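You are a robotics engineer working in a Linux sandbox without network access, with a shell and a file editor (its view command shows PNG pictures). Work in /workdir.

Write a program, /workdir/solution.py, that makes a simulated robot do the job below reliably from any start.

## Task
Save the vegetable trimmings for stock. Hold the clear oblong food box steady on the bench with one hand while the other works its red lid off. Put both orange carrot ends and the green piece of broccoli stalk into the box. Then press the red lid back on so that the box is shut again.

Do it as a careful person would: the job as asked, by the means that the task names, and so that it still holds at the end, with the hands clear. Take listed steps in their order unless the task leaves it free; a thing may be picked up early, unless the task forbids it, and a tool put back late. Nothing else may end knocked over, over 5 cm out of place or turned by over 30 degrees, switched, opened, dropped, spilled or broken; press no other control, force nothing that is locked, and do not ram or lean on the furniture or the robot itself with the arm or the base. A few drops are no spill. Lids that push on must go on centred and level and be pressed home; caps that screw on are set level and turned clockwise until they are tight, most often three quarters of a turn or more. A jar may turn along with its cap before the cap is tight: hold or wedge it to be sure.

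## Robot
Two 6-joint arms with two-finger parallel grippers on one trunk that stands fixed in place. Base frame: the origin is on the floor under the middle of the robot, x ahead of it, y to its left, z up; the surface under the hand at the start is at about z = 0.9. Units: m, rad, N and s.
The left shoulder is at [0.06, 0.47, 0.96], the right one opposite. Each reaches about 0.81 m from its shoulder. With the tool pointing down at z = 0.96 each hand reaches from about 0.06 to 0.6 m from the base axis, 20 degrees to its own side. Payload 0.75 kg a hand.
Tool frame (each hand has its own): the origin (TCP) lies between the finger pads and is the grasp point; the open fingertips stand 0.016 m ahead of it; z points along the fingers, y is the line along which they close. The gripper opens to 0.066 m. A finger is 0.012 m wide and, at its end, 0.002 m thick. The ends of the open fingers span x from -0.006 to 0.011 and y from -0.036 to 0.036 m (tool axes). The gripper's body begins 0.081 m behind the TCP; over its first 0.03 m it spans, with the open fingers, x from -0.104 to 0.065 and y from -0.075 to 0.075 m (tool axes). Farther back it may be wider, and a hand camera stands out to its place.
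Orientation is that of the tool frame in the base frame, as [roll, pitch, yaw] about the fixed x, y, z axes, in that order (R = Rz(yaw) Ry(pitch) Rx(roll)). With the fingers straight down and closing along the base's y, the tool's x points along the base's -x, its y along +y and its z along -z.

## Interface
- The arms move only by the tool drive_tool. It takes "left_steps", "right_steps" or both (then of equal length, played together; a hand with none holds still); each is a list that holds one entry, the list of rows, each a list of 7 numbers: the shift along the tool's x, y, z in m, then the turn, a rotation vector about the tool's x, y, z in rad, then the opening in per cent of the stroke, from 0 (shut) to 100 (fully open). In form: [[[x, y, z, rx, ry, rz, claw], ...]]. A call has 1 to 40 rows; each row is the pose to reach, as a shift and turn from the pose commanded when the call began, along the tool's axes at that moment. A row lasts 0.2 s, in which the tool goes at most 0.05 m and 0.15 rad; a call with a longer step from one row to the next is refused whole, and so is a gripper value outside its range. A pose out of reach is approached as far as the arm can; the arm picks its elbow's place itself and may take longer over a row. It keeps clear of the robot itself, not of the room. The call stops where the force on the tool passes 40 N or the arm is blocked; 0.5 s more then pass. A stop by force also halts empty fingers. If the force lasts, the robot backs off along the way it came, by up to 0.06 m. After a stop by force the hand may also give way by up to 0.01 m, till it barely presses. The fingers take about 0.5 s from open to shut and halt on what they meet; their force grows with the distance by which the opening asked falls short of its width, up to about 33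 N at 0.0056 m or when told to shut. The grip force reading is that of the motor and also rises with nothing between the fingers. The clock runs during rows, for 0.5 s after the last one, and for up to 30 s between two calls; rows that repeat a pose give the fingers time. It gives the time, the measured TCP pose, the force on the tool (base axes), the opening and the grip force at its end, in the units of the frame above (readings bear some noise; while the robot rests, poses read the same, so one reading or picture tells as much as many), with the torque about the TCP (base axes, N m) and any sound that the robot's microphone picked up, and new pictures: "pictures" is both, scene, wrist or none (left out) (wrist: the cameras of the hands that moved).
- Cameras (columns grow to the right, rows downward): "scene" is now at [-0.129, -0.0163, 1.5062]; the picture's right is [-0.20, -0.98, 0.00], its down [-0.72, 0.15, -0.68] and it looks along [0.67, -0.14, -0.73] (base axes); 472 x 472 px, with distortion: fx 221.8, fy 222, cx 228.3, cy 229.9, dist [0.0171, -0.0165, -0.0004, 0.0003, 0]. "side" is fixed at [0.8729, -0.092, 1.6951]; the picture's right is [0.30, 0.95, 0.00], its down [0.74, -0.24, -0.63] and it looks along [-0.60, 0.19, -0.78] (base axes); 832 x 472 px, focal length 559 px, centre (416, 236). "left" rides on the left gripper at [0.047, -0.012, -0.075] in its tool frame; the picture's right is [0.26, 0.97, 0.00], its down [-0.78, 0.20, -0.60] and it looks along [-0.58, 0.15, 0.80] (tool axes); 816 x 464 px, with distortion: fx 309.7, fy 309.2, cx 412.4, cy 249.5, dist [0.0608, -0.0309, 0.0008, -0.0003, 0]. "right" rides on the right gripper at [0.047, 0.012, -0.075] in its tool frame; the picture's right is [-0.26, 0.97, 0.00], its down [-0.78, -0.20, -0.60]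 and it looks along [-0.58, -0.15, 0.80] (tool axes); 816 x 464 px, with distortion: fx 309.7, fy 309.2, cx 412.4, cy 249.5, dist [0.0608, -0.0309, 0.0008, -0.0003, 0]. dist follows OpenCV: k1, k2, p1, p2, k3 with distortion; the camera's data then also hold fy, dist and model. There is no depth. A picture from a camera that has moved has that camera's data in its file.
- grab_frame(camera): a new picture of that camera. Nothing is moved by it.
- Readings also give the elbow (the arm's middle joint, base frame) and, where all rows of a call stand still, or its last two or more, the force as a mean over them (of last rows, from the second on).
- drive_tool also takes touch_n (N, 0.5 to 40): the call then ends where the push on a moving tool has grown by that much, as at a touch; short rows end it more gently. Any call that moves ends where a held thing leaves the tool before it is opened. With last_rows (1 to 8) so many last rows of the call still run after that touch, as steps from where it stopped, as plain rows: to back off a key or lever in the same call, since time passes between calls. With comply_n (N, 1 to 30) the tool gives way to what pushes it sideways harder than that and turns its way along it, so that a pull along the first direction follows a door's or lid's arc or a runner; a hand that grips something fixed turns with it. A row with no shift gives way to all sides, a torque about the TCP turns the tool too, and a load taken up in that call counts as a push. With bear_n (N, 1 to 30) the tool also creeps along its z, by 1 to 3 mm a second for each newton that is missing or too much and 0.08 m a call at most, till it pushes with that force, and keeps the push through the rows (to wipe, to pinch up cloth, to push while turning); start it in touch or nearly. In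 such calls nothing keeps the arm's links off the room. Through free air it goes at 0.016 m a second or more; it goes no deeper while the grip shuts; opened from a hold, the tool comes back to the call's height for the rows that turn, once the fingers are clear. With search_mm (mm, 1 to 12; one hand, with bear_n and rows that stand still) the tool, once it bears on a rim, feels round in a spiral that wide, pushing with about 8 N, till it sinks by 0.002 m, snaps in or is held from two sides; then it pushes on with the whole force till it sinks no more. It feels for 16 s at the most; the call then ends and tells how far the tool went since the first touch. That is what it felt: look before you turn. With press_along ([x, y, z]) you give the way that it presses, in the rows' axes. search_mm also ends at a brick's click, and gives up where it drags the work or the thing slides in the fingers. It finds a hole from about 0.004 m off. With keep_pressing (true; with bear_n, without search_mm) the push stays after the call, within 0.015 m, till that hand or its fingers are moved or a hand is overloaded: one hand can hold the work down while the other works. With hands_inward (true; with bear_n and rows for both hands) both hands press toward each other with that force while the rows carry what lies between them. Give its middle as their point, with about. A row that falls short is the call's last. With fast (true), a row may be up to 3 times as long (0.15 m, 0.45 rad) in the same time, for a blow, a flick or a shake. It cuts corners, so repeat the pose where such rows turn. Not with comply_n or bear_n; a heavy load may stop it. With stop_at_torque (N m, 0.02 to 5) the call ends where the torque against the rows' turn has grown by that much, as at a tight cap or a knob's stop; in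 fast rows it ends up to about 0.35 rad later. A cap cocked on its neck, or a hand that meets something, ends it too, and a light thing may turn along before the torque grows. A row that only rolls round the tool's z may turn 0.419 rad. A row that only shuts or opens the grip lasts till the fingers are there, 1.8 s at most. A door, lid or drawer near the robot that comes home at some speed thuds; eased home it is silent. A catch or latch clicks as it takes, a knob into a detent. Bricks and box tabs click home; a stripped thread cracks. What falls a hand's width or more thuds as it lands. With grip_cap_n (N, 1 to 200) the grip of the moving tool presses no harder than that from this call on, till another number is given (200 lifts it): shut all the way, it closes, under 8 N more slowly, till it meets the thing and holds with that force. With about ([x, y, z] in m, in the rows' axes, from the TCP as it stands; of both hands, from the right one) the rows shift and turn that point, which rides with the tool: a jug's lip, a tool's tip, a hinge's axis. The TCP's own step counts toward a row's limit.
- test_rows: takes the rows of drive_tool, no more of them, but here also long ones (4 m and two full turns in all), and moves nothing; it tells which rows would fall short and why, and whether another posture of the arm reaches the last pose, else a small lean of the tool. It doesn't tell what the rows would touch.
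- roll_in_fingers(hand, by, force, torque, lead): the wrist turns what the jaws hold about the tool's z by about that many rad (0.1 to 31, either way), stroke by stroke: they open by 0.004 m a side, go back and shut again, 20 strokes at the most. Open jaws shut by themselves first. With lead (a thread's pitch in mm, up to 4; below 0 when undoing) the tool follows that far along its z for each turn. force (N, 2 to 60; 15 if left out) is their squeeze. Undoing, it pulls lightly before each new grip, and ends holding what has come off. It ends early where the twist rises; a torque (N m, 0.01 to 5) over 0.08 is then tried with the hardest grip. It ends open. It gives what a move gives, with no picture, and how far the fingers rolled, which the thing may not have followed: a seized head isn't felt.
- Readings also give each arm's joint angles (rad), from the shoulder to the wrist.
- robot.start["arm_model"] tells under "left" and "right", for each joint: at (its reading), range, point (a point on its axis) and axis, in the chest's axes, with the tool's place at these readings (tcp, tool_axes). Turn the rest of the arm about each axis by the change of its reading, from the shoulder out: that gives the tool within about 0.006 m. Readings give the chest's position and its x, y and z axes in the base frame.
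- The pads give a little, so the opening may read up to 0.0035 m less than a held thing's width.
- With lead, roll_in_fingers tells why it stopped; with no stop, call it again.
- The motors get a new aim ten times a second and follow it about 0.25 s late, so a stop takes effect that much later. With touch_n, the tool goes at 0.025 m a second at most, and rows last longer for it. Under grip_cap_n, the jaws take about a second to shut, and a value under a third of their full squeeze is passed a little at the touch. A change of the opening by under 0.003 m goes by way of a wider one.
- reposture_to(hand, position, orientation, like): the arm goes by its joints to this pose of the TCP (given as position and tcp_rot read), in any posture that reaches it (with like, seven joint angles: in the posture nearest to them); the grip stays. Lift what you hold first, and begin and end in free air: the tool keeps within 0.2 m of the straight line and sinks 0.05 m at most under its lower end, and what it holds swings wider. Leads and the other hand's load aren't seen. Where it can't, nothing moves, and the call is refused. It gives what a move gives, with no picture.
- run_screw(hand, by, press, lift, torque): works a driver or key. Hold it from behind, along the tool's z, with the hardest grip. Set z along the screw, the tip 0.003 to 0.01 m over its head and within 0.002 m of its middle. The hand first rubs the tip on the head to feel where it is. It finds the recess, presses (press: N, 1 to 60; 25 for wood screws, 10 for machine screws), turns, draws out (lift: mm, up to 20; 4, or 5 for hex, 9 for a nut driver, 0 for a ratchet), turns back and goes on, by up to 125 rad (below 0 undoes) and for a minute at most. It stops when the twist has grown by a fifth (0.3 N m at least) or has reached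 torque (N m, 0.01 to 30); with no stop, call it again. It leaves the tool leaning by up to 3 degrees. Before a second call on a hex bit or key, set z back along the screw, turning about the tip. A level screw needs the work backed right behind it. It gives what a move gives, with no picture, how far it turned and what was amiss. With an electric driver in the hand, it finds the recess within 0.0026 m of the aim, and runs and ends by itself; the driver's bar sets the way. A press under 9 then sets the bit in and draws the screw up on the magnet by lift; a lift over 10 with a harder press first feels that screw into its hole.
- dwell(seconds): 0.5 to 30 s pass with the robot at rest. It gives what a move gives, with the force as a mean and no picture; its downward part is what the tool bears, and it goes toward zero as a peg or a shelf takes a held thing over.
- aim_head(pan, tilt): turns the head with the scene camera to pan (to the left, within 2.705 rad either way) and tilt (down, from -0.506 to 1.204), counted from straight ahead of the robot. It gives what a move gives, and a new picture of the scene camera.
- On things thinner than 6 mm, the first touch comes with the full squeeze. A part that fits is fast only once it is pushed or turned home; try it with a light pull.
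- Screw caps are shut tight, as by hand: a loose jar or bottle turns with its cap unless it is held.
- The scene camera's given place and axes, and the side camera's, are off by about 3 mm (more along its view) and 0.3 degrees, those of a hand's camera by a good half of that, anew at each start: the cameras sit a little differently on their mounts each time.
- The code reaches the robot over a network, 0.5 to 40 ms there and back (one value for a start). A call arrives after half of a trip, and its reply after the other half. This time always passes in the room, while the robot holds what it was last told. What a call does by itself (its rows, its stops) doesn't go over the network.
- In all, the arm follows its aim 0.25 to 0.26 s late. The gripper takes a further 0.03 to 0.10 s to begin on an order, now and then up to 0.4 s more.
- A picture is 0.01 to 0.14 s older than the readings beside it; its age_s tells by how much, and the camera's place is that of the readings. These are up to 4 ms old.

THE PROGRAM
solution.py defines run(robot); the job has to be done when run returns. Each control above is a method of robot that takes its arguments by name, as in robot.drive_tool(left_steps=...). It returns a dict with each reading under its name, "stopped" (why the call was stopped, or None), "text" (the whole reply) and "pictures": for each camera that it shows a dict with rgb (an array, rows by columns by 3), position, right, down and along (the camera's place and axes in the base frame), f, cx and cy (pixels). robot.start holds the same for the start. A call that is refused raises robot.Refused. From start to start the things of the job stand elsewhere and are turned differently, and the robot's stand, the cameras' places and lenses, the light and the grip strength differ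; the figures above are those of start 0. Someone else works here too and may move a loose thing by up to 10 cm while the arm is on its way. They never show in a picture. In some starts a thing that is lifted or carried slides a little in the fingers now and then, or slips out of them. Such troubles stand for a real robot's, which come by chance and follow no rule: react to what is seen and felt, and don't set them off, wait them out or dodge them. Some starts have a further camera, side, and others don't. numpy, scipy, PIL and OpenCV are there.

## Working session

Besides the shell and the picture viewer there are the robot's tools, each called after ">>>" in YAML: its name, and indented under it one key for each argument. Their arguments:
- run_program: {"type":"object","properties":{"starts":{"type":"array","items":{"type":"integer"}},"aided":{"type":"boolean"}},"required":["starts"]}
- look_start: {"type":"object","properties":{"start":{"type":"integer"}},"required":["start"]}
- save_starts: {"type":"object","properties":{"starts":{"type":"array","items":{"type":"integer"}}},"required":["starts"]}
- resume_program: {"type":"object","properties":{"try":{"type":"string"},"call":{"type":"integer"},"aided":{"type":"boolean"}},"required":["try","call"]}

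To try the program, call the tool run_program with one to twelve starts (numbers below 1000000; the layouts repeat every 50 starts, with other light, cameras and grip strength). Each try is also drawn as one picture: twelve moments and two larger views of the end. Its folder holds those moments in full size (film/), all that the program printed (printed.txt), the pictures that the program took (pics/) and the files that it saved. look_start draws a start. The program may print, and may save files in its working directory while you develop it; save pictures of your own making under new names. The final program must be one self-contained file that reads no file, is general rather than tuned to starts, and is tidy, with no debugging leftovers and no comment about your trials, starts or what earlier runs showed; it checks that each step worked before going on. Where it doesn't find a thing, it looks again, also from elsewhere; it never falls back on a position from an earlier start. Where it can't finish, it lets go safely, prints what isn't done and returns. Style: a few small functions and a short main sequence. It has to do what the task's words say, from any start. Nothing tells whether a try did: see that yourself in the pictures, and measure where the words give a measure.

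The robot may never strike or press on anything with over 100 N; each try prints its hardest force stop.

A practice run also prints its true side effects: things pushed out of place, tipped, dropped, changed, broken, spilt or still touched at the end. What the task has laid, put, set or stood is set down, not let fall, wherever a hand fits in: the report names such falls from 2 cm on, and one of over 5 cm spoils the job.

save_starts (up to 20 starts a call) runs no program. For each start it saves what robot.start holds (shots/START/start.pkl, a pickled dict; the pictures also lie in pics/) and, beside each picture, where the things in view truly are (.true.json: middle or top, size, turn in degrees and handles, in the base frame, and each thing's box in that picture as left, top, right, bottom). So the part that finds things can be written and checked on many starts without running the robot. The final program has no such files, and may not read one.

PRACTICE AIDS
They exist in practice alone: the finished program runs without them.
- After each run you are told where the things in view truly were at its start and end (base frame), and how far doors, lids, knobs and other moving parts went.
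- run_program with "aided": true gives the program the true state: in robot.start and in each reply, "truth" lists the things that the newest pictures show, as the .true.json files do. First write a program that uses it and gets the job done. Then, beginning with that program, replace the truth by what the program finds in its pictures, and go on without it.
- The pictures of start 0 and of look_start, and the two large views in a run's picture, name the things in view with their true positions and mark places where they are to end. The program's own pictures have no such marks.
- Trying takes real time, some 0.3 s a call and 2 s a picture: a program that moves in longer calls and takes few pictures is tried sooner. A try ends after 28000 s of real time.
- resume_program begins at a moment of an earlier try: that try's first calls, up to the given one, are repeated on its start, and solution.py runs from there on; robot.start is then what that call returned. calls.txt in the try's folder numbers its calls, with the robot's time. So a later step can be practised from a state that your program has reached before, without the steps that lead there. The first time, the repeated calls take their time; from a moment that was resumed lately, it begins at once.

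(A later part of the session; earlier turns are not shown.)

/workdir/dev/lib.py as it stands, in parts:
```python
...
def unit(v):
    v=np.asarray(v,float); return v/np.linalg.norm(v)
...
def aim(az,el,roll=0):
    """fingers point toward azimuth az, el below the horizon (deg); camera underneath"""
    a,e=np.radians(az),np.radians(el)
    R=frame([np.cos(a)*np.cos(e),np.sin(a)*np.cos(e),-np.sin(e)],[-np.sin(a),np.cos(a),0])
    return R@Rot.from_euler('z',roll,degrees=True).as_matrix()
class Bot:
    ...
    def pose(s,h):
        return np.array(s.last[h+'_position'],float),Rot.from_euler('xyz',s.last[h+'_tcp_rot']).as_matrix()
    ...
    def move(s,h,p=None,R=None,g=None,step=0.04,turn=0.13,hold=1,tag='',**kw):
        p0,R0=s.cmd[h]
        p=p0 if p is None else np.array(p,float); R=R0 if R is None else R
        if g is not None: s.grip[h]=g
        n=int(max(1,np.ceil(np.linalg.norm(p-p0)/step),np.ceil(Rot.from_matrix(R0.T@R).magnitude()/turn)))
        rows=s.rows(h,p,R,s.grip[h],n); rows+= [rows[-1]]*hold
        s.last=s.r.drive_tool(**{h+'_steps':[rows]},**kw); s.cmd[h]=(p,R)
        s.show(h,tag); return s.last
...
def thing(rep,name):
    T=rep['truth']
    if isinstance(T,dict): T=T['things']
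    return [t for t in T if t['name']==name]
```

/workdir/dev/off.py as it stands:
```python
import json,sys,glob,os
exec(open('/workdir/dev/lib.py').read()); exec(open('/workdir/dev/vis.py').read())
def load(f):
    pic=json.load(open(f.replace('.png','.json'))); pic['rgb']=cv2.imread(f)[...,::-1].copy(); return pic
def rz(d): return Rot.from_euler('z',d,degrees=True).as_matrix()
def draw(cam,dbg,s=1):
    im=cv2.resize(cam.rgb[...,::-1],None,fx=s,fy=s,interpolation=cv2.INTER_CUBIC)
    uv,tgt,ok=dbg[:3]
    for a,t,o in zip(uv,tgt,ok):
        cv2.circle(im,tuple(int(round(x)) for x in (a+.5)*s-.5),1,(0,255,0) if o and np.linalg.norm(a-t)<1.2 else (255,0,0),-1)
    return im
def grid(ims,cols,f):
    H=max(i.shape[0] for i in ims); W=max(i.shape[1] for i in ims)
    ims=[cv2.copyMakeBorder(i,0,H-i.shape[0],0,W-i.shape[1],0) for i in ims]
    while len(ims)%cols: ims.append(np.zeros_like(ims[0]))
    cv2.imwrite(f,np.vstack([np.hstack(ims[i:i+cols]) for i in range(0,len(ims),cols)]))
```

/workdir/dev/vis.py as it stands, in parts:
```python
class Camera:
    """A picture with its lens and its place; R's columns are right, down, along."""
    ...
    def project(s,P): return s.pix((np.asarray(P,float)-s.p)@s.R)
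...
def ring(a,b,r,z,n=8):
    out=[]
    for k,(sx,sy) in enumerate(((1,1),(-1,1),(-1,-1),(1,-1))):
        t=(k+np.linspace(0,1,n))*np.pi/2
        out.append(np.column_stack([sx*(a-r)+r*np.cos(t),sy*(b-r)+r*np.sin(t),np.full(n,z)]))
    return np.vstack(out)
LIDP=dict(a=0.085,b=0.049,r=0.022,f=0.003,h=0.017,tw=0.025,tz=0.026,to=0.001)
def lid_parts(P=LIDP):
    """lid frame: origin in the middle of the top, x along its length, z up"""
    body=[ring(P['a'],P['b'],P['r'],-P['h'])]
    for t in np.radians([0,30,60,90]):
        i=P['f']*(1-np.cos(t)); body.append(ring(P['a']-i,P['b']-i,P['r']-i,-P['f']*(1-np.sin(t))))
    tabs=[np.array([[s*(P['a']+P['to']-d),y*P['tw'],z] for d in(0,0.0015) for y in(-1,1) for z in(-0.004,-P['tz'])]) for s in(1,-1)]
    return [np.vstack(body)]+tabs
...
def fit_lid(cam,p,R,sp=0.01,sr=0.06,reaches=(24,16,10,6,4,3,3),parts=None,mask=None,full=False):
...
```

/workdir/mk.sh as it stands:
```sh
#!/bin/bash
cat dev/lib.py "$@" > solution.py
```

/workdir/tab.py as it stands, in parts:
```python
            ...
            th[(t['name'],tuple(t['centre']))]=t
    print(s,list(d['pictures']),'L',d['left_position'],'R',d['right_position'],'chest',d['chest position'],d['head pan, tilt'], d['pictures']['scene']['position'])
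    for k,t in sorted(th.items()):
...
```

View /workdir/v/a.png

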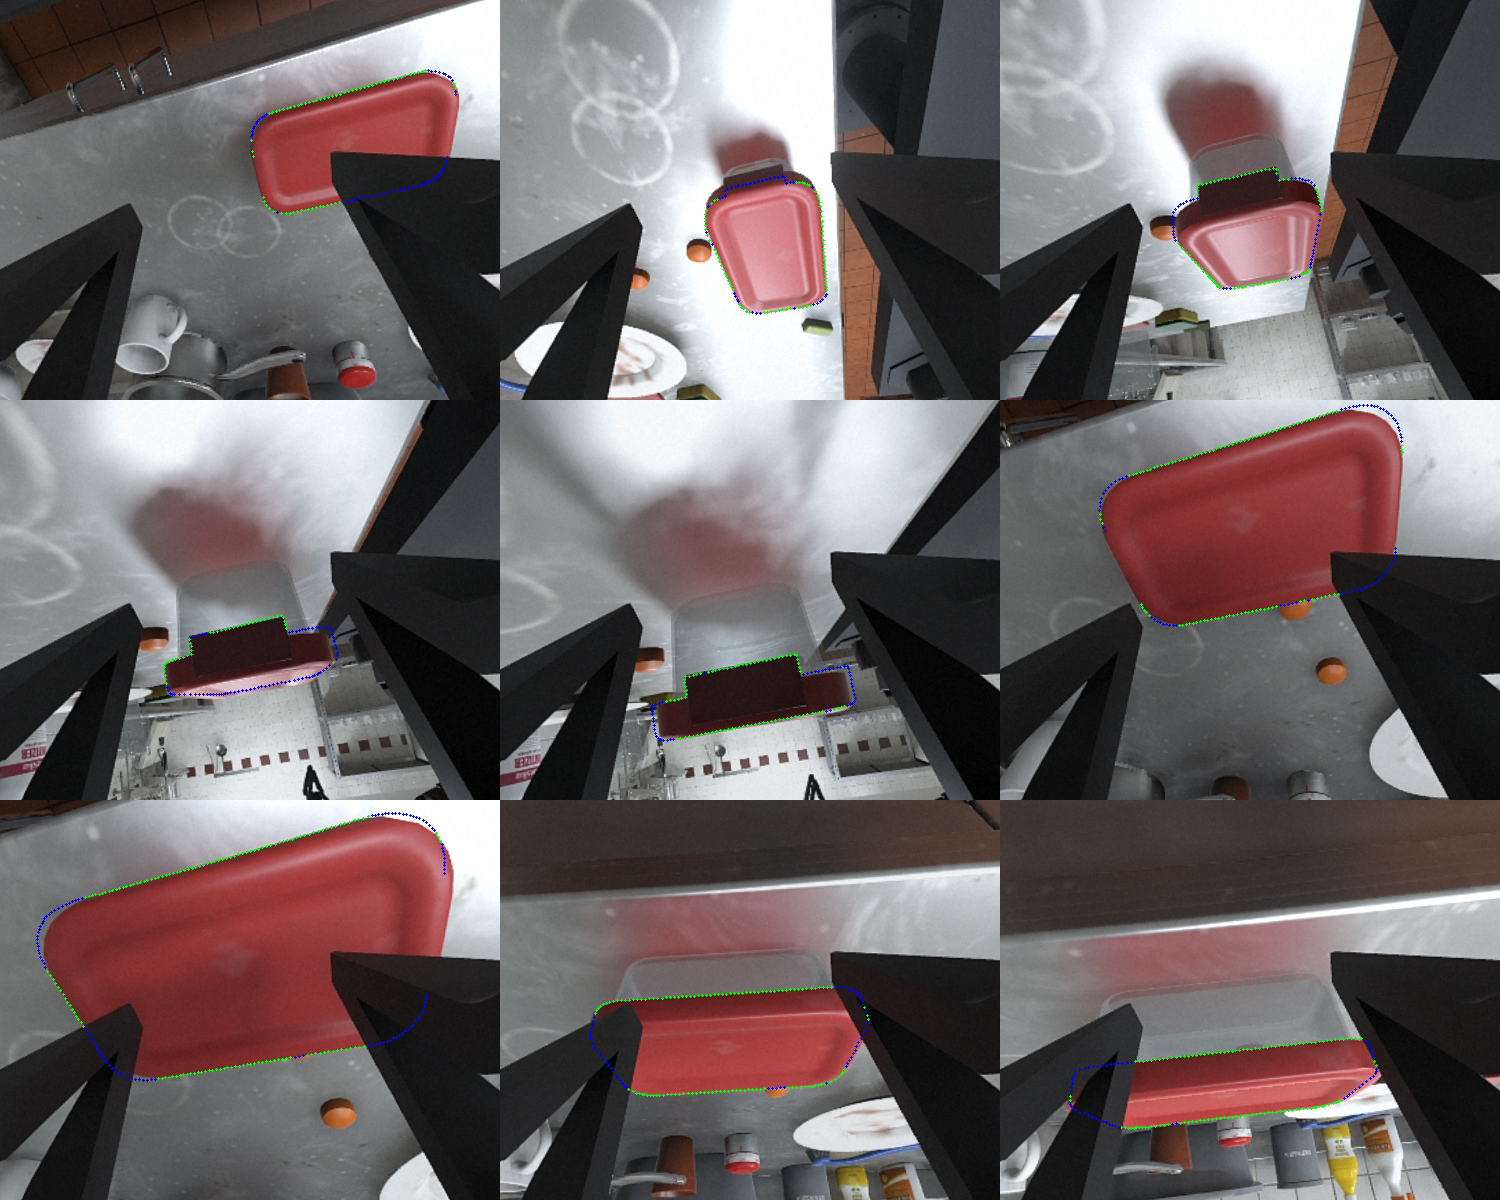

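```bash
cd /workdir; sed -i "s/^LIDP=.*/LIDP=dict(a=0.085,b=0.049,r=0.029,f=0.002,h=0.0165,tw=0.025,tz=0.026,to=0.002)/" dev/vis.py; cat > t1.py <<'E'
exec(open('/workdir/dev/off.py').read())
from scipy.optimize import minimize
ims=[];data=[]
for f in sorted(glob.glob('runs/003_start0/pics/*_right.png'))+sorted(glob.glob('runs/004_start0/pics/00[37]_right.png')):
    cam=Camera(load(f)); p0=np.array([0.36,-0.142,0.968]); R0=rz(-90)
    best=max((fit_lid(cam,p0+d,R0) for d in ([0,0,0],[0,0,-.01],[0,0,.01],[.01,0,0],[-.01,0,0],[0,.01,0],[0,-.01,0])),key=lambda x:x[2])
    p,R,n,rms,dbg=best
    print(f[-13:],(p-p0)*1000,np.degrees(Rot.from_matrix(R@R0.T).as_rotvec()).round(1),n,len(dbg[0]),round(rms,2))
    data.append((cam,p,R))
P=dict(LIDP)
def cost(P):
    c=0;N=0
    for cam,p,R in data:
        _,_,n,rms,dbg=fit_lid(cam,p,R,reaches=(4,3),parts=lid_parts(P)); r=dbg[3]; c+=np.minimum(r*r,2).sum(); N+=len(r)
    return c/N
for it in range(3):
  for k in ['r','f','h','tw','tz','to','b']:
    vals=P[k]+np.arange(-2,3)*(0.0005 if it<2 else 0.00025)
    cs=[cost({**P,k:v}) for v in vals]; P[k]=round(float(vals[int(np.argmin(cs))]),5)
  print(P,min(cs))
pickle.dump([(p,R) for c,p,R in data],open('v/poses.pkl','wb'))
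for i in (2,3,4,8):
    cam,p,R=data[i]; p,R,n,rms,dbg=fit_lid(cam,p,R,reaches=(4,3),parts=lid_parts(P))
    im=draw(cam,dbg,3)
    for (a,b,r,z) in ((.072,.036,.016,-.068),(.076,.040,.020,-.017)):
        uv=cam.project(ring(a,b,r,z)@R.T+p); cv2.polylines(im,[((uv+.5)*3-.5).round().astype(np.int32)],True,(0,255,255),1)
    ims.append(im[300:1080,750:1700])
grid(ims,2,'v/a.png')
E
python3 t1.py
```

```text
000_right.png [-9.139  10.4238 -3.247 ] [ 0.4  1.9 -0.2] 100 139 0.36
001_right.png [-2.5868 11.7583  6.365 ] [ 2.1  0.9 -0.2] 107 117 0.35
002_right.png [ 6.7615  6.9252 10.3803] [ 2.2  0.  -1.7] 96 119 0.46
003_right.png [10.0811  2.8822  9.3877] [ 2.1 -0.2 -1.9] 77 121 0.38
004_right.png [11.4196  2.8303  6.8903] [ 1.1 -0.4 -3.3] 119 129 0.53
007_right.png [-6.3625  4.28   -3.4226] [ 2.5  1.5 -0. ] 161 194 0.33
008_right.png [-4.3233  2.0908 -2.1728] [ 2.7  2.1 -0.5] 205 270 0.3
010_right.png [-3.8041 -2.1138 -8.9449] [ 1.4  2.5 -1.3] 120 155 0.24
011_right.png [-0.3303 -6.208  -9.1215] [ 1.3  2.4 -1.7] 128 183 0.33
003_right.png [-1.4955  3.3842 -1.3705] [ 1.6  1.8 -0.9] 200 408 0.36
007_right.png [ 0.2466  1.7381 -1.0622] [ 3.9  2.5 -1.4] 115 349 0.54
{'a': 0.085, 'b': 0.049, 'r': 0.028, 'f': 0.001, 'h': 0.017, 'tw': 0.025, 'tz': 0.0265, 'to': 0.0015} 0.18992549754207602
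{'a': 0.085, 'b': 0.049, 'r': 0.029, 'f': 0.0, 'h': 0.017, 'tw': 0.025, 'tz': 0.0265, 'to': 0.0015} 0.16881448548614808
{'a': 0.085, 'b': 0.04875, 'r': 0.029, 'f': 0.00025, 'h': 0.01675, 'tw': 0.025, 'tz': 0.02625, 'to': 0.00125} 0.1578228310419066
```

View /workdir/v/a.png

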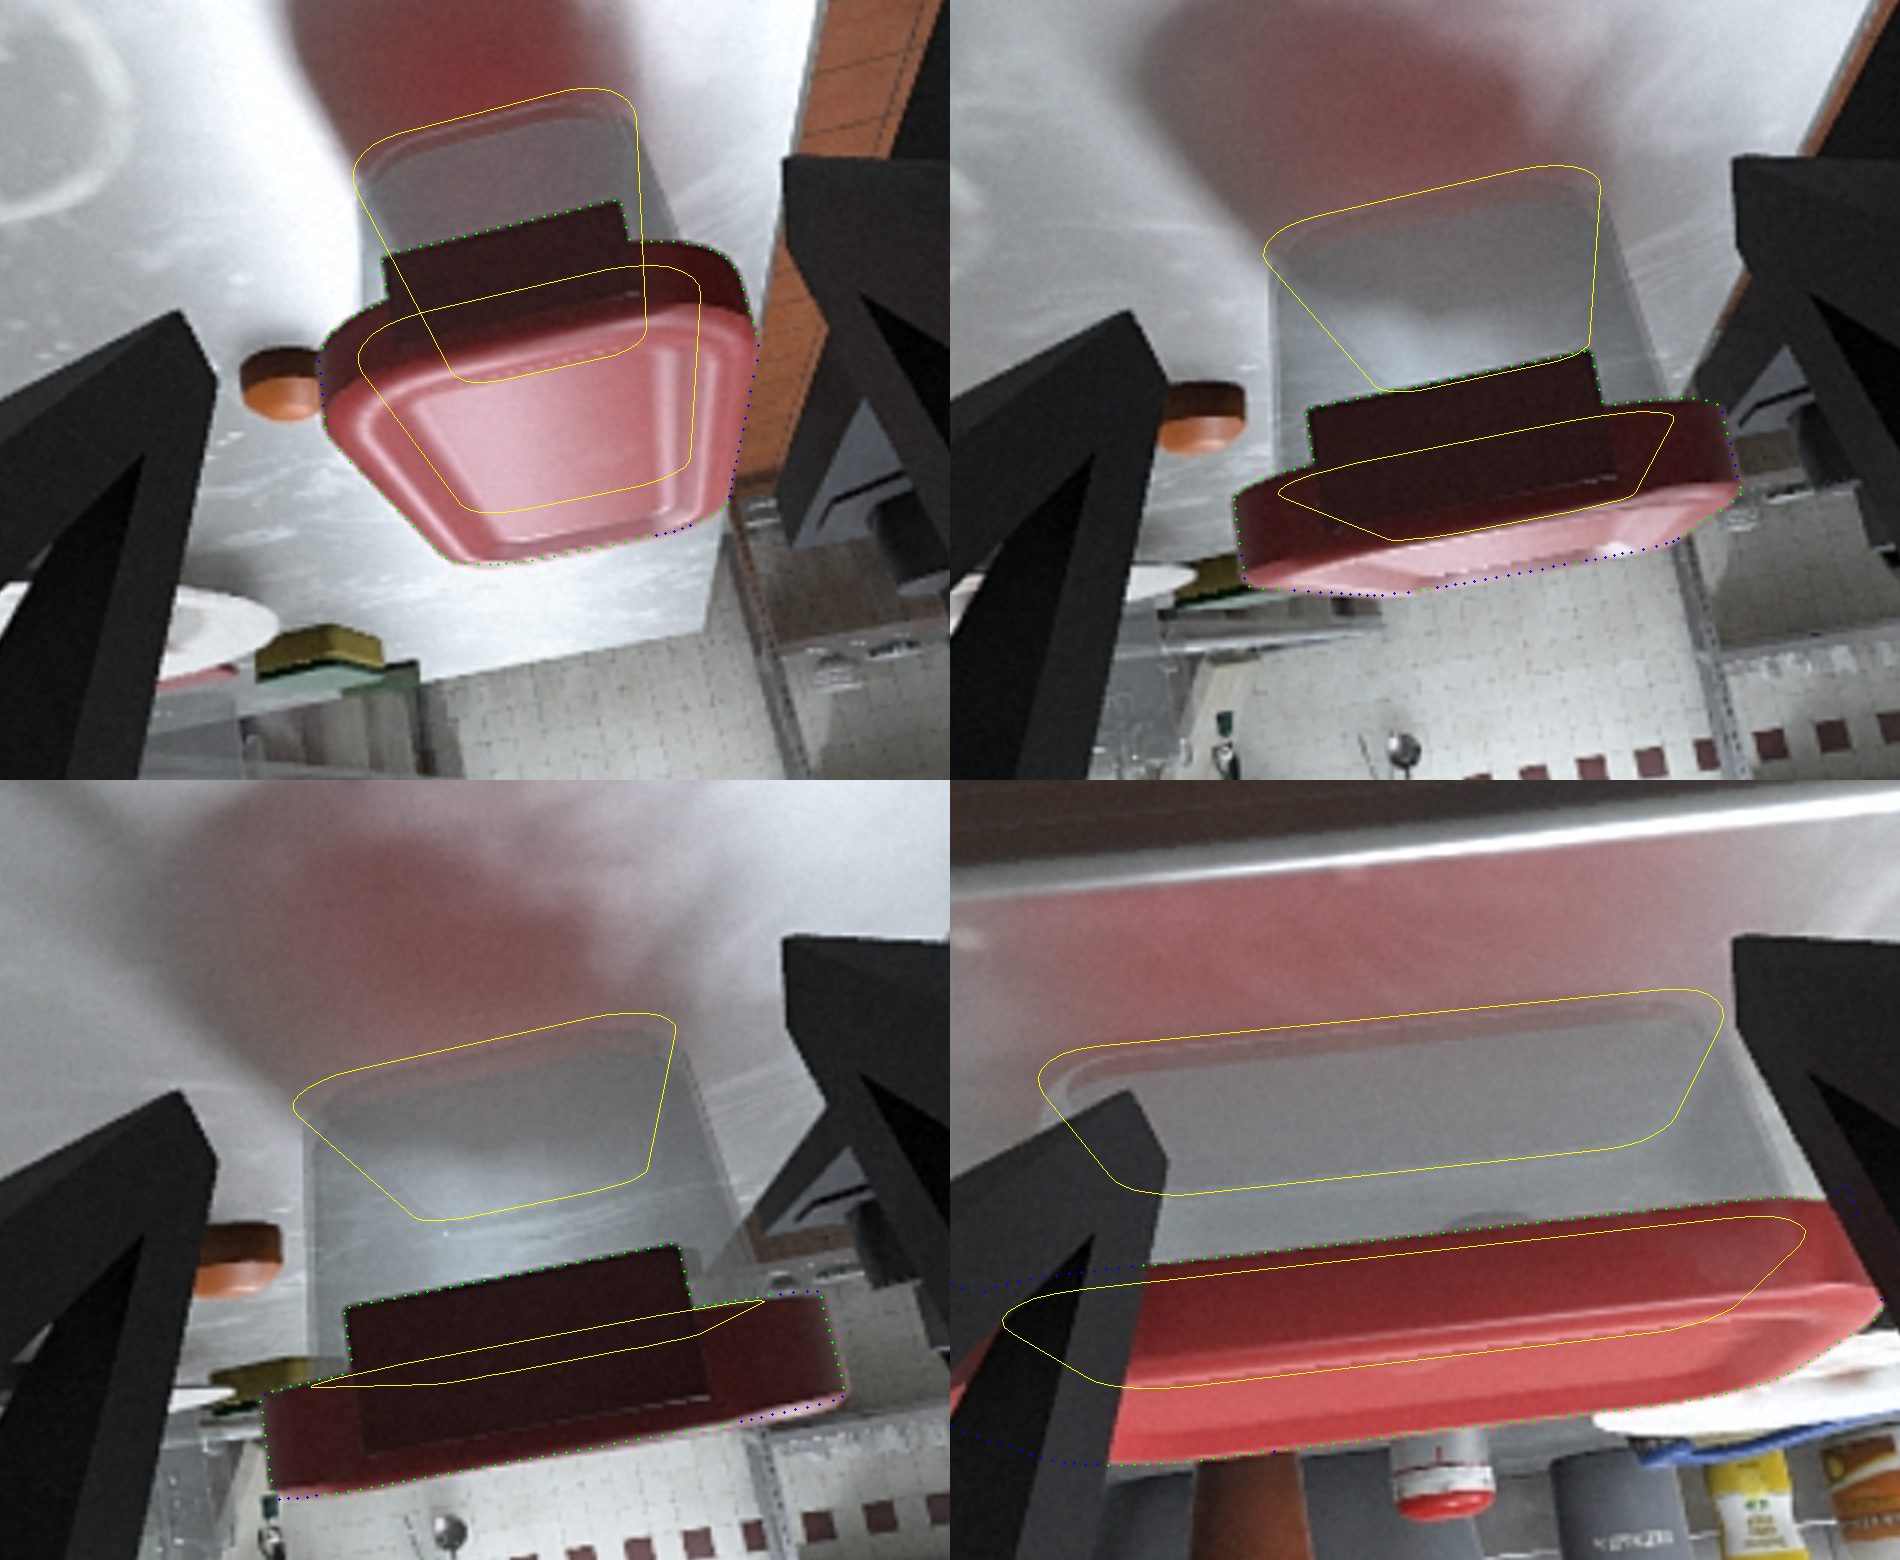

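```bash
cd /workdir; sed -i "s/^LIDP=.*/LIDP=dict(a=0.085,b=0.049,r=0.029,f=0.0005,h=0.017,tw=0.025,tz=0.0263,to=0.0013)/" dev/vis.py
cat >> dev/lib.py <<'E'
class Kin:
    def __init__(s,start,h):
        m=start['arm_model'][h]; k=[0,1,3,4,5,6]; s.k=k
        c=np.array(start['chest position']); A=np.array(start['chest axes']).T
        s.q0=np.array(m['at'])[k]; s.lim=np.array(m['range'])[k]
        s.pt=np.array(m['point'])[k]@A.T+c; s.ax=np.array([unit(a) for a in np.array(m['axis'])[k]@A.T])
        s.p=A@m['tcp']+c; s.R=Rot.from_matrix(A@np.array(m['tool_axes']).T).as_matrix()
    def fk(s,q):
        R=np.eye(3); t=np.zeros(3); ax=[];pt=[]
        for a,o,d in zip(s.ax,s.pt,q-s.q0):
            ax.append(R@a); pt.append(R@o+t); S=cv2.Rodrigues(a*d)[0]; t=t+R@(o-S@o); R=R@S
        p=R@s.p+t; ax=np.array(ax)
        return p,R@s.R,np.vstack([np.cross(ax,p-np.array(pt)).T,ax.T])
    def ik(s,p,R,q):
        q=np.array(q,float)
        for i in range(60):
            pp,RR,J=s.fk(q); e=np.concatenate([p-pp,cv2.Rodrigues(R@RR.T)[0].ravel()])
            if np.abs(e).max()<2e-5: return q,True
            d=np.linalg.solve(J.T@J+1e-5*np.eye(6),J.T@e); q=q+d*min(1,0.3/np.abs(d).max())
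        return q,False
E
cat > dev/e3.py <<'E'
def run(robot):
    b=Bot(robot); rng=np.random.default_rng(0)
    c=np.array(thing(robot.start,'lid')[0]['centre']); out=[]
    for h,p0,R0 in (('right',c+[0,-0.1,0.08],aim(0,90)),('left',c+[0,0.17,0.05],aim(-90,45))):
        K=Kin(robot.start,h)
        b.move(h,p0+[0,0,0.05],R0,hold=2); b.move(h,p0,R0,hold=2)
        q=np.array(b.last[h+'_joint angles'])[K.k]; q0,_=K.ik(p0,R0,q)
        for i in range(45):
            amp=0.03 if i<20 else 0.012
            qc=q0+rng.uniform(-1,1,6)*amp
            p,R,_=K.fk(qc); b.move(h,p,R,hold=[0,1,3][i%3],step=0.02,pictures='wrist' if i%3==2 else 'none')
            qr,_=K.ik(*b.pose(h),qc); out.append((h,qc,qr,b.last[h+'_ft_force'],b.last[h+'_joint angles'],b.last['pictures'].get(h) if 'pictures' in b.last else None))
        b.move(h,p0+[0,-0.15 if h=='right' else 0.1,0.1])
    pickle.dump(out,open('fr.pkl','wb'))
E
./mk.sh dev/e3.py
```

```text
(no output)
```

>>> run_program:
  starts: [0]
  aided: true

```text
start 0: the program ran to its end; ended at 105 s after 96 calls; force stops 0; side effects: none; picture: runs/005_start0/film.png
truly, at the start (base frame, m): food box middle [0.36, -0.142, 0.93], turned -90.0 degrees; carrot end middle [0.446, -0.118, 0.908], turned -151.0 degrees; broccoli stalk middle [0.321, 0.084, 0.909], turned -32.0 degrees; carrot end middle [0.54, -0.091, 0.908], turned 0.0 degrees; lid middle [0.36, -0.142, 0.959], turned -90.0 degrees; worn scouring pad middle [0.6, 0.5, 0.905]; sponge middle [0.585, 0.298, 0.916]; coffee mug middle [0.58, -0.431, 0.947], turned 110.0 degrees
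truly, at the end (base frame, m): food box middle [0.36, -0.142, 0.93], turned -90.0 degrees; carrot end middle [0.446, -0.118, 0.908], turned -151.0 degrees; broccoli stalk middle [0.321, 0.084, 0.909], turned -32.0 degrees; carrot end middle [0.54, -0.091, 0.908], turned 0.0 degrees; lid middle [0.36, -0.142, 0.959], turned -90.0 degrees; coffee mug middle [0.58, -0.431, 0.947], turned 110.0 degrees; sponge middle [0.585, 0.298, 0.916]; dirty plate middle [0.675, 0.078, 0.912], turned -90.0 degrees; saucepan lid middle [0.732, -0.452, 1.015], turned 115.0 degrees; top drawer middle [0.443, 0.312, 0.741], slid to 0.0 (shut 0.0, open 0.42); saucepan middle [0.697, -0.377, 0.949], turned 115.0 degrees; scouring pad middle [0.74, 0.283, 0.905], turned -3.0 degrees
truly, parts that move: dial turns from 0 (shut) to 355 (open) degrees: 0 at the start, 0 to 0 on the way, 0 at the end; top drawer slides from 0 (shut) to 420 (open) mm: 0 at the start, 0 to 0 on the way, 0 at the end
-0.3  0.1] F=[0.6, 0.5, 1.5] M=[-0.08, 0.02, 0.05] w=0.066 gf=0.1 stop=None 
[82]  left t=90.4 p=[0.3553 0.026  0.9991] err=[  1.0595   2.6231 -14.8019] rot=[ 1.6  0.5 -0.1] F=[0.0, 0.0, -3.7] M=[-0.01, -0.23, 0.12] w=0.066 gf=0.1 stop=None 
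[83]  left t=91.7 p=[0.3623 0.0309 0.9966] err=[-1.1119  0.3591 -8.6421] rot=[ 1.   0.2 -0.5] F=[8.4, -7.2, 3.2] M=[0.06, 0.39, -0.22] w=0.066 gf=0.0 stop=None 
[84]  left t=92.5 p=[0.3613 0.0307 0.9963] err=[ -0.3306   3.0343 -10.3144] rot=[1.1 0.4 0.1] F=[-9.0, 7.7, -5.3] M=[-0.23, -0.2, 0.28] w=0.066 gf=0.2 stop=None 
[85]  left t=93.4 p=[0.3636 0.0325 0.9963] err=[-0.9843  0.3683 -6.3114] rot=[ 1.  -0.  -0.4] F=[0.5, -1.1, 1.9] M=[0.18, 0.0, -0.2] w=0.066 gf=0.1 stop=None 
[86]  left t=94.7 p=[0.3624 0.0316 0.9963] err=[  1.3811   2.0384 -10.9614] rot=[1.3 0.1 0.2] F=[-0.7, 0.8, -2.4] M=[-0.13, -0.09, 0.15] w=0.066 gf=0.0 stop=None 
[87]  left t=95.5 p=[0.361  0.03   0.9969] err=[  1.6034   2.2716 -12.7858] rot=[1.6 0.6 0.2] F=[-0.8, 0.9, -2.4] M=[0.02, -0.18, 0.1] w=0.066 gf=0.0 stop=None 
[88]  left t=96.4 p=[0.3593 0.0289 0.9972] err=[ 0.2478  0.5371 -9.0012] rot=[ 1.   0.3 -0.1] F=[0.8, 0.6, 0.0] M=[0.0, 0.11, -0.06] w=0.066 gf=0.0 stop=None 
[89]  left t=97.8 p=[0.3593 0.0279 0.9997] err=[-0.8759  1.5426 -9.1713] rot=[1.4 0.2 0.3] F=[-9.5, 7.9, -3.8] M=[-0.12, -0.35, 0.27] w=0.066 gf=0.1 stop=None 
[90]  left t=98.6 p=[0.3626 0.0298 1.0009] err=[ -1.3579   0.0165 -11.8514] rot=[ 1.4  0.  -0.6] F=[4.2, -3.1, 0.7] M=[0.25, 0.13, -0.33] w=0.066 gf=0.0 stop=None 
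[91]  left t=99.5 p=[0.3599 0.0279 0.9998] err=[ 1.3545  0.0588 -6.5896] rot=[ 0.9  0.3 -0.4] F=[6.5, -4.5, 3.2] M=[0.11, 0.35, -0.28] w=0.066 gf=0.0 stop=None 
[92]  left t=100.8 p=[0.361  0.0292 0.9984] err=[-1.1869  0.5168 -6.688 ] rot=[ 1.1  0.1 -0.4] F=[-1.7, 2.1, 2.4] M=[0.28, 0.2, -0.31] w=0.066 gf=0.0 stop=None 
[93]  left t=101.6 p=[0.3632 0.03   0.9994] err=[  0.4705  -0.3129 -16.7954] rot=[1.8 0.6 0. ] F=[4.2, -5.9, -2.6] M=[-0.03, -0.24, 0.13] w=0.066 gf=0.1 stop=None 
[94]  left t=102.5 p=[0.3564 0.029  0.996 ] err=[ 2.4691  0.8035 -8.7831] rot=[1.2 0.1 0.2] F=[7.7, -7.2, 2.3] M=[0.02, 0.02, 0.06] w=0.066 gf=0.1 stop=None 
[95]  left t=103.8 p=[0.3636 0.0313 0.9984] err=[ -1.4072   1.1861 -15.4635] rot=[ 1.8  1.  -0.3] F=[-2.1, 1.8, -2.1] M=[0.23, 0.24, -0.34] w=0.066 gf=0.0 stop=None 
[96]  left t=105.3 p=[0.3634 0.1234 1.0926] err=[  3.4  -4.6 -16.4] rot=[ 1.6  1.5 -0.1] F=[-0.9, -1.2, -8.6] M=[-0.31, -0.26, 0.27] w=0.066 gf=0.0 stop=None
```

```bash
cd /workdir; cat > t2.py <<'E'
exec(open('/workdir/dev/off.py').read())
D=pickle.load(open('runs/005_start0/fr.pkl','rb'))
st=pickle.load(open('shots/0/start.pkl','rb'))
ims=[]
for h in('right','left'):
    d=[x for x in D if x[0]==h]; qc=np.array([x[1] for x in d]); qr=np.array([x[2] for x in d]); e=(qc-qr)*1000; dq=np.diff(qr,axis=0,prepend=qr[:1])*1000
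    print(h,qc.mean(0))
    for j in range(6):
        up=dq[:,j]>2; dn=dq[:,j]<-2; stl=~up&~dn
        f=lambda m:'%6.1f+-%.1f(%d)'%(e[m,j].mean(),e[m,j].std(),m.sum()) if m.any() else '-'
        print(j,'up',f(up),'down',f(dn),'still',f(stl))
        im=np.full((300,300,3),255,np.uint8); cv2.line(im,(150,0),(150,300),(200,)*3); cv2.line(im,(0,150),(300,150),(200,)*3)
        for i in range(1,len(d)): cv2.circle(im,(int(150+dq[i,j]*3),int(150-e[i,j]*5)),3,[(0,0,255),(0,160,0),(255,0,0)][i%3],-1)
        ims.append(im)
    for x in d:
        if x[5] is None: continue
        cam=Camera(x[5]); p0=np.array([0.36,-0.142,0.968]); R0=rz(-90)
        p,R,n,rms,dbg=max((fit_lid(cam,p0+dd,R0) for dd in ([0,0,0],[0,0,-.01],[0,0,.01],[.01,0,0],[-.01,0,0])),key=lambda x:x[2])
        K=Kin(st,h); tp,tR,_=K.fk(x[2]); true=p0+R0@R.T@(tp-p)
        print('   tcp true-read',((true-tp)*1000).round(1),np.degrees(Rot.from_matrix(R0@R.T).as_rotvec()).round(1),n,'e',((x[1]-x[2])*1000).round(0))
grid(ims,6,'v/a.png')
E
python3 t2.py
```

```text
right [0.6513 0.0636 1.5679 0.0011 1.5171 0.6486]
0 up    4.6+-2.3(19) down   -1.4+-2.0(16) still    2.1+-3.9(10)
1 up   10.9+-3.1(4) down  -20.7+-2.0(5) still   -9.6+-10.3(36)
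2 up    7.0+-4.1(18) down   -3.3+-5.2(12) still   -0.4+-7.1(15)
3 up   -1.0+-1.6(14) down   -5.1+-2.2(19) still   -4.1+-2.6(12)
4 up   -0.0+-3.9(15) down   -4.7+-2.5(20) still   -1.9+-3.2(10)
5 up    4.3+-3.4(18) down   -0.7+-2.2(19) still    3.7+-4.9(8)
   tcp true-read [-1.  -8.7  2. ] [ 1.4 -2.4  0.1] 59 e [  2. -19.   4.  -6.   0.   4.]
   tcp true-read [ 1.2 -2.   3.3] [-2.7 -2.2  0.4] 110 e [ 2.  1.  4. -2. -7. -2.]
   tcp true-read [ -4.  -10.4  -6.1] [ 2.9 -2.3 -2.9] 49 e [-5.  4.  4. -1. -0. -3.]
   tcp true-read [ 2.7 -2.7  2.9] [-2.  -1.5  0.9] 89 e [ 2. 12.  1. -6.  3. 10.]
   tcp true-read [ 2.8 -3.4  3. ] [-1.5 -0.9  0.6] 82 e [-1. -4.  1. -0. -6.  0.]
   tcp true-read [ 4.1 -2.1  3.8] [-2.4 -0.5  0.6] 86 e [ 4.  3. -2. -8. -5.  8.]
   tcp true-read [-3.3 -9.4 -0.6] [ 2.7 -2.8 -2.3] 60 e [  2. -22.  -4.  -3. -11.  10.]
   tcp true-read [ 1.7 -3.7  3.9] [-1.2 -1.2  0.3] 82 e [  3. -22.   7.  -3.  -0.  -2.]
   tcp true-read [ 1.9 -1.5  5.5] [-2.6 -1.   0.3] 85 e [  5. -28.  16.  -6.  -6.  -1.]
   tcp true-read [ 0.  -4.4  2.6] [-0.9 -2.5  0.2] 82 e [  6. -10.   5.  -3.   3.  10.]
   tcp true-read [ 2.3 -3.5  3.7] [-1.6 -1.2  0.7] 84 e [  1. -21.   4.  -4.  -4.   6.]
   tcp true-read [ 2.9 -2.4  2.8] [-2.2 -1.3  0.9] 88 e [ -1. -14.  -4.   1.  -8.   3.]
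   tcp true-read [ 3.4 -4.7  4.3] [-0.7 -0.2  0.8] 79 e [  3. -15.   4.  -7.  -8.   1.]
   tcp true-read [ 2.2 -2.3  2.8] [-2.4 -1.8  0.8] 88 e [ 2.  1. -2. -0. -3. -3.]
   tcp true-read [ 0.8 -0.7  6.2] [-3.4 -1.5  0.1] 79 e [ -1. -12.   5.  -2.  -5.  -2.]
left [ 0.7894  0.2693  1.5861  0.745   0.8265 -1.1735]
0 up    0.1+-1.5(18) down   -4.2+-1.5(20) still   -1.7+-2.2(7)
1 up    1.7+-2.8(4) down  -33.5+-1.6(4) still  -13.7+-7.7(37)
2 up    2.1+-4.1(15) down   -9.5+-3.7(14) still   -4.7+-4.7(16)
3 up   17.9+-3.3(15) down   11.1+-4.0(17) still   14.7+-4.5(13)
4 up    5.2+-3.0(15) down   -2.4+-3.5(20) still    5.1+-4.6(10)
5 up   -3.0+-4.1(17) down   -4.6+-5.0(23) still   -4.6+-5.3(5)
   tcp true-read [-2.1  6.8 -3.2] [ 1.  -0.  -2.4] 108 e [  1. -19.  -2.   6.  -2.  -4.]
   tcp true-read [-2.2  7.  -3. ] [ 1.  -0.1 -2.2] 114 e [  4.  -6. -10.   9.   2.   3.]
   tcp true-read [-1.6  7.  -2.8] [ 1.1  0.2 -2.3] 104 e [ -5.   4. -13.  16.   9.  -2.]
   tcp true-read [-1.9  6.9 -3.1] [ 1.1 -0.  -2.3] 114 e [ -4. -10.  -5.  22.  -4. -11.]
   tcp true-read [-1.9  6.9 -2.8] [ 1.1  0.2 -2.3] 105 e [ -5. -32.  -6.  18.  -1.  -4.]
   tcp true-read [-1.9  6.9 -2.9] [ 1.1  0.1 -2.3] 107 e [ -4.  -2. -10.  16.  -1.  -2.]
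   tcp true-read [-2.1  7.3 -2.7] [ 1.1 -0.  -2.3] 107 e [-3. -9.  6. 21. -4. -8.]
   tcp true-read [-2.1  7.2 -2.9] [ 1.1  0.  -2.2] 105 e [ -2. -14.   5.  12.   8.  -5.]
   tcp true-read [-2.1  7.2 -2.8] [ 1.1  0.1 -2.2] 106 e [ -2.  -9. -14.  16.   2.  -1.]
   tcp true-read [-1.9  7.3 -2.9] [ 1.1  0.1 -2.3] 107 e [-1. -7. -6. 16. -1. -9.]
   tcp true-read [-2.   6.8 -3.1] [ 1.1  0.1 -2.2] 107 e [ -3. -12.  -3.   9.  -1.   4.]
   tcp true-read [-2.   7.1 -2.7] [ 1.1  0.  -2.2] 106 e [ -0. -13.  -8.  16.   7.  -4.]
   tcp true-read [-1.8  7.3 -2.8] [ 1.1  0.  -2.2] 108 e [ -5.  -7.  -9.  24.   8. -18.]
   tcp true-read [-2.   7.  -2.8] [ 1.1  0.  -2.3] 108 e [-4. -9. -2. 15. -2. -4.]
   tcp true-read [-2.   7.  -2.8] [ 1.1  0.1 -2.3] 107 e [ -2. -22.  -6.  15.  -5.  -6.]
```

View /workdir/v/a.png

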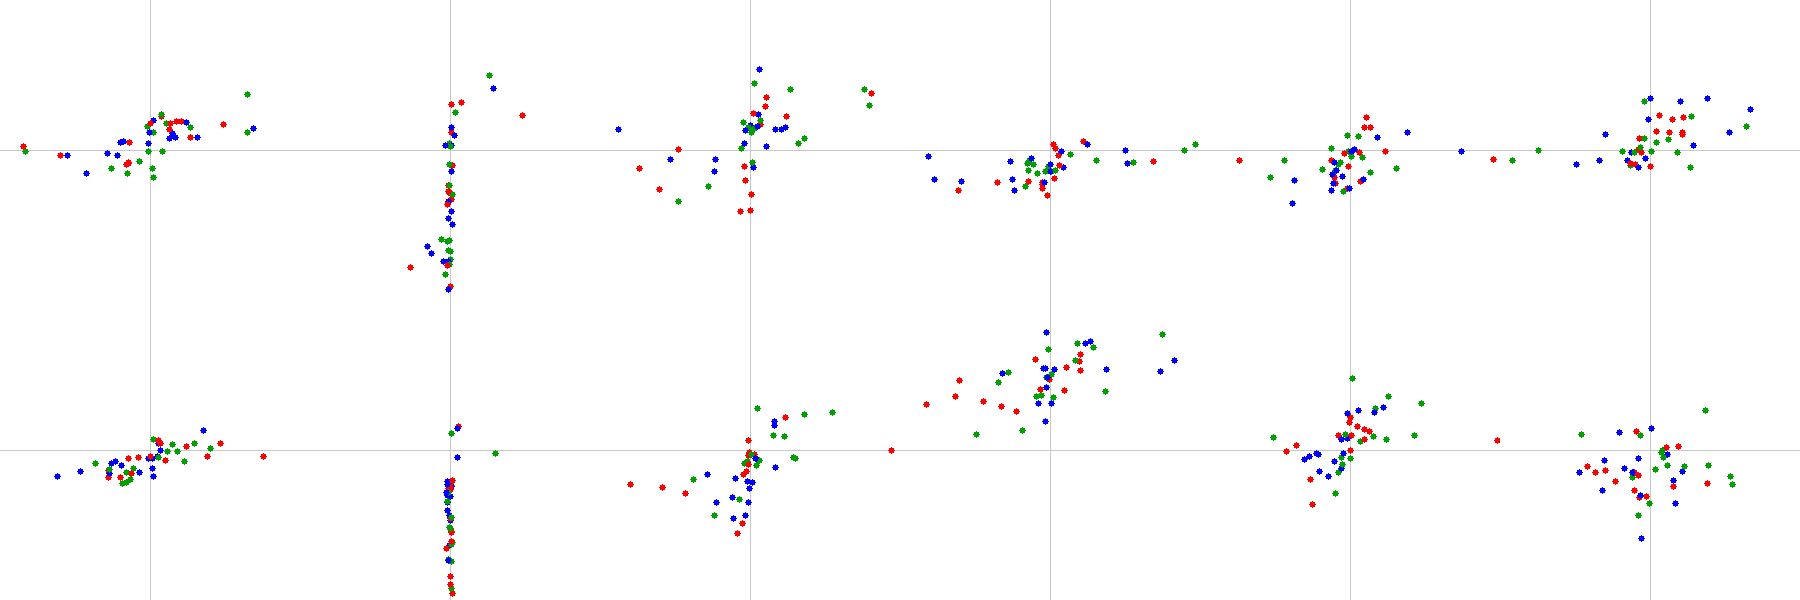

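```bash
cd /workdir; cat > t3.py <<'E'
exec(open('/workdir/dev/off.py').read())
import re
D=pickle.load(open('runs/005_start0/fr.pkl','rb'))
st=pickle.load(open('shots/0/start.pkl','rb'))
L=[l for l in open('runs/005_start0/printed.txt') if l.startswith('[')]
M={}
for l in L:
    F=eval(re.search(r'F=(\[.*?\])',l).group(1)); M[tuple(F)]=eval(re.search(r'M=(\[.*?\])',l).group(1))
for h in('right','left'):
    K=Kin(st,h); d=[x for x in D if x[0]==h]; qc=np.array([x[1] for x in d]); qr=np.array([x[2] for x in d]); e=(qc-qr)*1000; dq=np.diff(qr,axis=0,prepend=qr[:1])*1000
    tau=np.array([K.fk(x[2])[2].T@np.concatenate([x[3],M[tuple(x[3])]]) for x in d])
    for j in range(6):
        A=np.column_stack([tau[:,j],np.ones(len(d))]); c=np.linalg.lstsq(A,e[:,j],rcond=None)[0]
        up=dq[:,j]>2; dn=dq[:,j]<-2
        print(h,j,'e=%.2f*tau+%.1f'%tuple(c),'res %.1f'%(e[:,j]-A@c).std(),'tau up %.2f+-%.2f down %.2f+-%.2f'%(tau[up,j].mean(),tau[up,j].std(),tau[dn,j].mean(),tau[dn,j].std()), 'range',tau[:,j].min().round(2),tau[:,j].max().round(2))
    print(np.column_stack([dq[:,1],e[:,1],tau[:,1],dq[:,2],e[:,2],tau[:,2]])[:16].round(1))
    print('ik-read joints',np.std(qr-np.array([x[4] for x in d])[:,K.k],0),np.mean(qr-np.array([x[4] for x in d])[:,K.k],0))
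E
python3 t3.py
```

```text
right 0 e=-6.76*tau+1.7 res 2.9 tau up -0.31+-0.20 down 0.34+-0.20 range -0.6 0.66
right 1 e=-3.82*tau+-7.7 res 10.3 tau up -1.65+-0.23 down 1.56+-1.40 range -1.97 2.91
right 2 e=-1.79*tau+0.7 res 4.8 tau up -2.86+-1.80 down 2.24+-1.95 range -4.98 4.57
right 3 e=-2.33*tau+-3.6 res 2.8 tau up -0.10+-0.19 down 0.12+-0.19 range -0.39 0.47
right 4 e=-0.41*tau+-2.8 res 3.7 tau up -1.05+-1.47 down -0.04+-1.63 range -3.54 2.5
right 5 e=-64.59*tau+1.8 res 3.3 tau up -0.03+-0.02 down 0.03+-0.03 range -0.07 0.07
[[  0.    0.4   2.    0.  -12.5   3.5]
 [ 13.   15.   -2.   16.2   1.4  -1.8]
 [ -7.4 -19.3   0.3   8.6   4.   -4.4]
 [  0.5   3.6   1.4 -30.1  -8.    4.1]
 [ -0.    1.2  -1.6  38.1  12.   -2.3]
 [  0.6   0.9   0.8 -43.7   4.    4.1]
 [ 24.1   6.8  -1.6  40.6  11.4  -1.6]
 [ -1.4 -24.8   2.6 -13.8  -7.3   2.1]
 [  0.4   4.5  -0.7  11.9   4.5  -0.1]
 [-13.1 -23.4   2.9  -3.3 -12.4   1.6]
 [ -2.7 -17.8   2.3 -23.7 -10.2   2.3]
 [ 14.4  12.4  -1.7   5.6   0.7  -1.5]
 [  3.7   9.4  -1.3   3.6   5.1  -0.7]
 [  0.  -20.3  -0.3  18.3   2.3  -4.4]
 [  0.6  -4.4   0.6  -1.8   1.3   1.2]
 [  0.5   9.2   0.9 -36.8  -3.6   4.6]]
ik-read joints [0.0008 0.0007 0.0011 0.0008 0.0011 0.0009] [ 0.0002  0.0007 -0.0008 -0.0001 -0.     -0.0003]
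left 0 e=-0.63*tau+-2.1 res 2.5 tau up -0.42+-1.04 down 0.07+-0.93 range -2.82 1.8
left 1 e=-4.09*tau+-12.6 res 8.1 tau up -1.33+-1.15 down 2.08+-1.27 range -2.97 4.15
left 2 e=-1.83*tau+-3.7 res 3.8 tau up -2.77+-0.88 down 2.96+-1.45 range -4.07 4.5
left 3 e=-2.97*tau+14.2 res 4.6 tau up -0.17+-0.42 down 0.08+-0.51 range -0.89 0.7
left 4 e=0.13*tau+1.8 res 5.2 tau up 0.08+-1.51 down -0.03+-1.57 range -3.11 2.67
left 5 e=10.66*tau+-3.9 res 4.7 tau up -0.01+-0.08 down 0.00+-0.08 range -0.15 0.13
[[  0.    3.9   0.5   0.  -15.4   4.4]
 [  0.5 -22.3  -0.6  27.5   7.5  -3.9]
 [ -0.1 -19.1   0.5   2.4  -1.8  -1.3]
 [ -5.8 -36.3   4.1 -21.5  -8.6   3. ]
 [  0.4  -7.2   1.2 -18.8  -6.    4.1]
 [ -1.   -6.4   0.7  -0.5 -10.5   3.2]
 [  2.7   4.7  -3.   47.1  -0.2  -2.7]
 [  0.9 -18.6   2.6 -11.7 -13.    2.9]
 [  2.5   4.3  -0.4  -1.4 -13.1   2.3]
 [  0.9 -28.6   3.2 -29.   -7.4   2.7]
 [ -3.6 -32.7   0.8  14.4  -1.6  -4.1]
 [ -0.8 -10.5   1.  -14.1  -4.9   3.8]
 [  1.   -6.1  -1.2  11.9   6.5  -1.2]
 [ 15.3  -0.6  -1.8  18.3   7.   -2. ]
 [ -9.  -32.4   2.1   1.   -6.4  -1. ]
 [  0.4 -16.4   2.8  -4.1 -16.7   3.8]]
ik-read joints [0.0007 0.0006 0.0011 0.0012 0.0012 0.0013] [-0.0004  0.0002 -0.0002  0.0003  0.     -0.0005]
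```

```bash
cd /workdir; cat > t4.py <<'E'
exec(open('/workdir/dev/off.py').read())
L=pickle.load(open('runs/003_start0/log.pkl','rb'))
rep=L[0]; cam=Camera(rep['pictures']['right'])
tp=np.array(rep['right_position']); tR=Rot.from_euler('xyz',rep['right_tcp_rot']).as_matrix()
print('cam in tool',tR.T@(cam.p-tp),(tR.T@cam.R).T)
ims=[]
for y in(-0.033,0.033):
    s=8000; xs=(np.arange(640)-320)/s; zs=(np.arange(880)-640)/s
    X,Z=np.meshgrid(xs,zs,indexing='ij'); P=np.stack([X,np.full_like(X,y),Z],-1)
    uv=cam.project(P@tR.T+tp).astype(np.float32)
    im=cv2.remap(cam.rgb[...,::-1],uv[...,0],uv[...,1],cv2.INTER_CUBIC); im=(255*(np.clip(im/120.,0,1))**0.7).astype(np.uint8)
    for k in range(-8,4):
        u=int(640+k*0.01*s); cv2.line(im,(u,0),(u,640),(0,200,200) if k==0 else (0,90,90),1); cv2.putText(im,str(k*10),(u+2,12),0,.45,(0,0,255))
    for k in range(-3,4):
        v=int(320+k*0.01*s); cv2.line(im,(0,v),(880,v),(0,200,200) if k==0 else (0,90,90),1); cv2.putText(im,str(k*10),(2,v-2),0,.45,(0,0,255))
    ims.append(im)
im=(255*(np.clip(cam.rgb[...,::-1]/120.,0,1))**0.7).astype(np.uint8); ims.append(im)
ims.append(cv2.resize(cv2.imread('runs/003_start0/pics/004_right.png')[360:464,440:560],None,fx=6,fy=6,interpolation=cv2.INTER_CUBIC))
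grid(ims,2,'v/a.png')
E
python3 t4.py
```

```text
cam in tool [ 0.0468  0.0135 -0.0754] [[-0.2541  0.9672  0.0015]
 [-0.7769 -0.2032 -0.5959]
 [-0.5761 -0.1526  0.803 ]]
```

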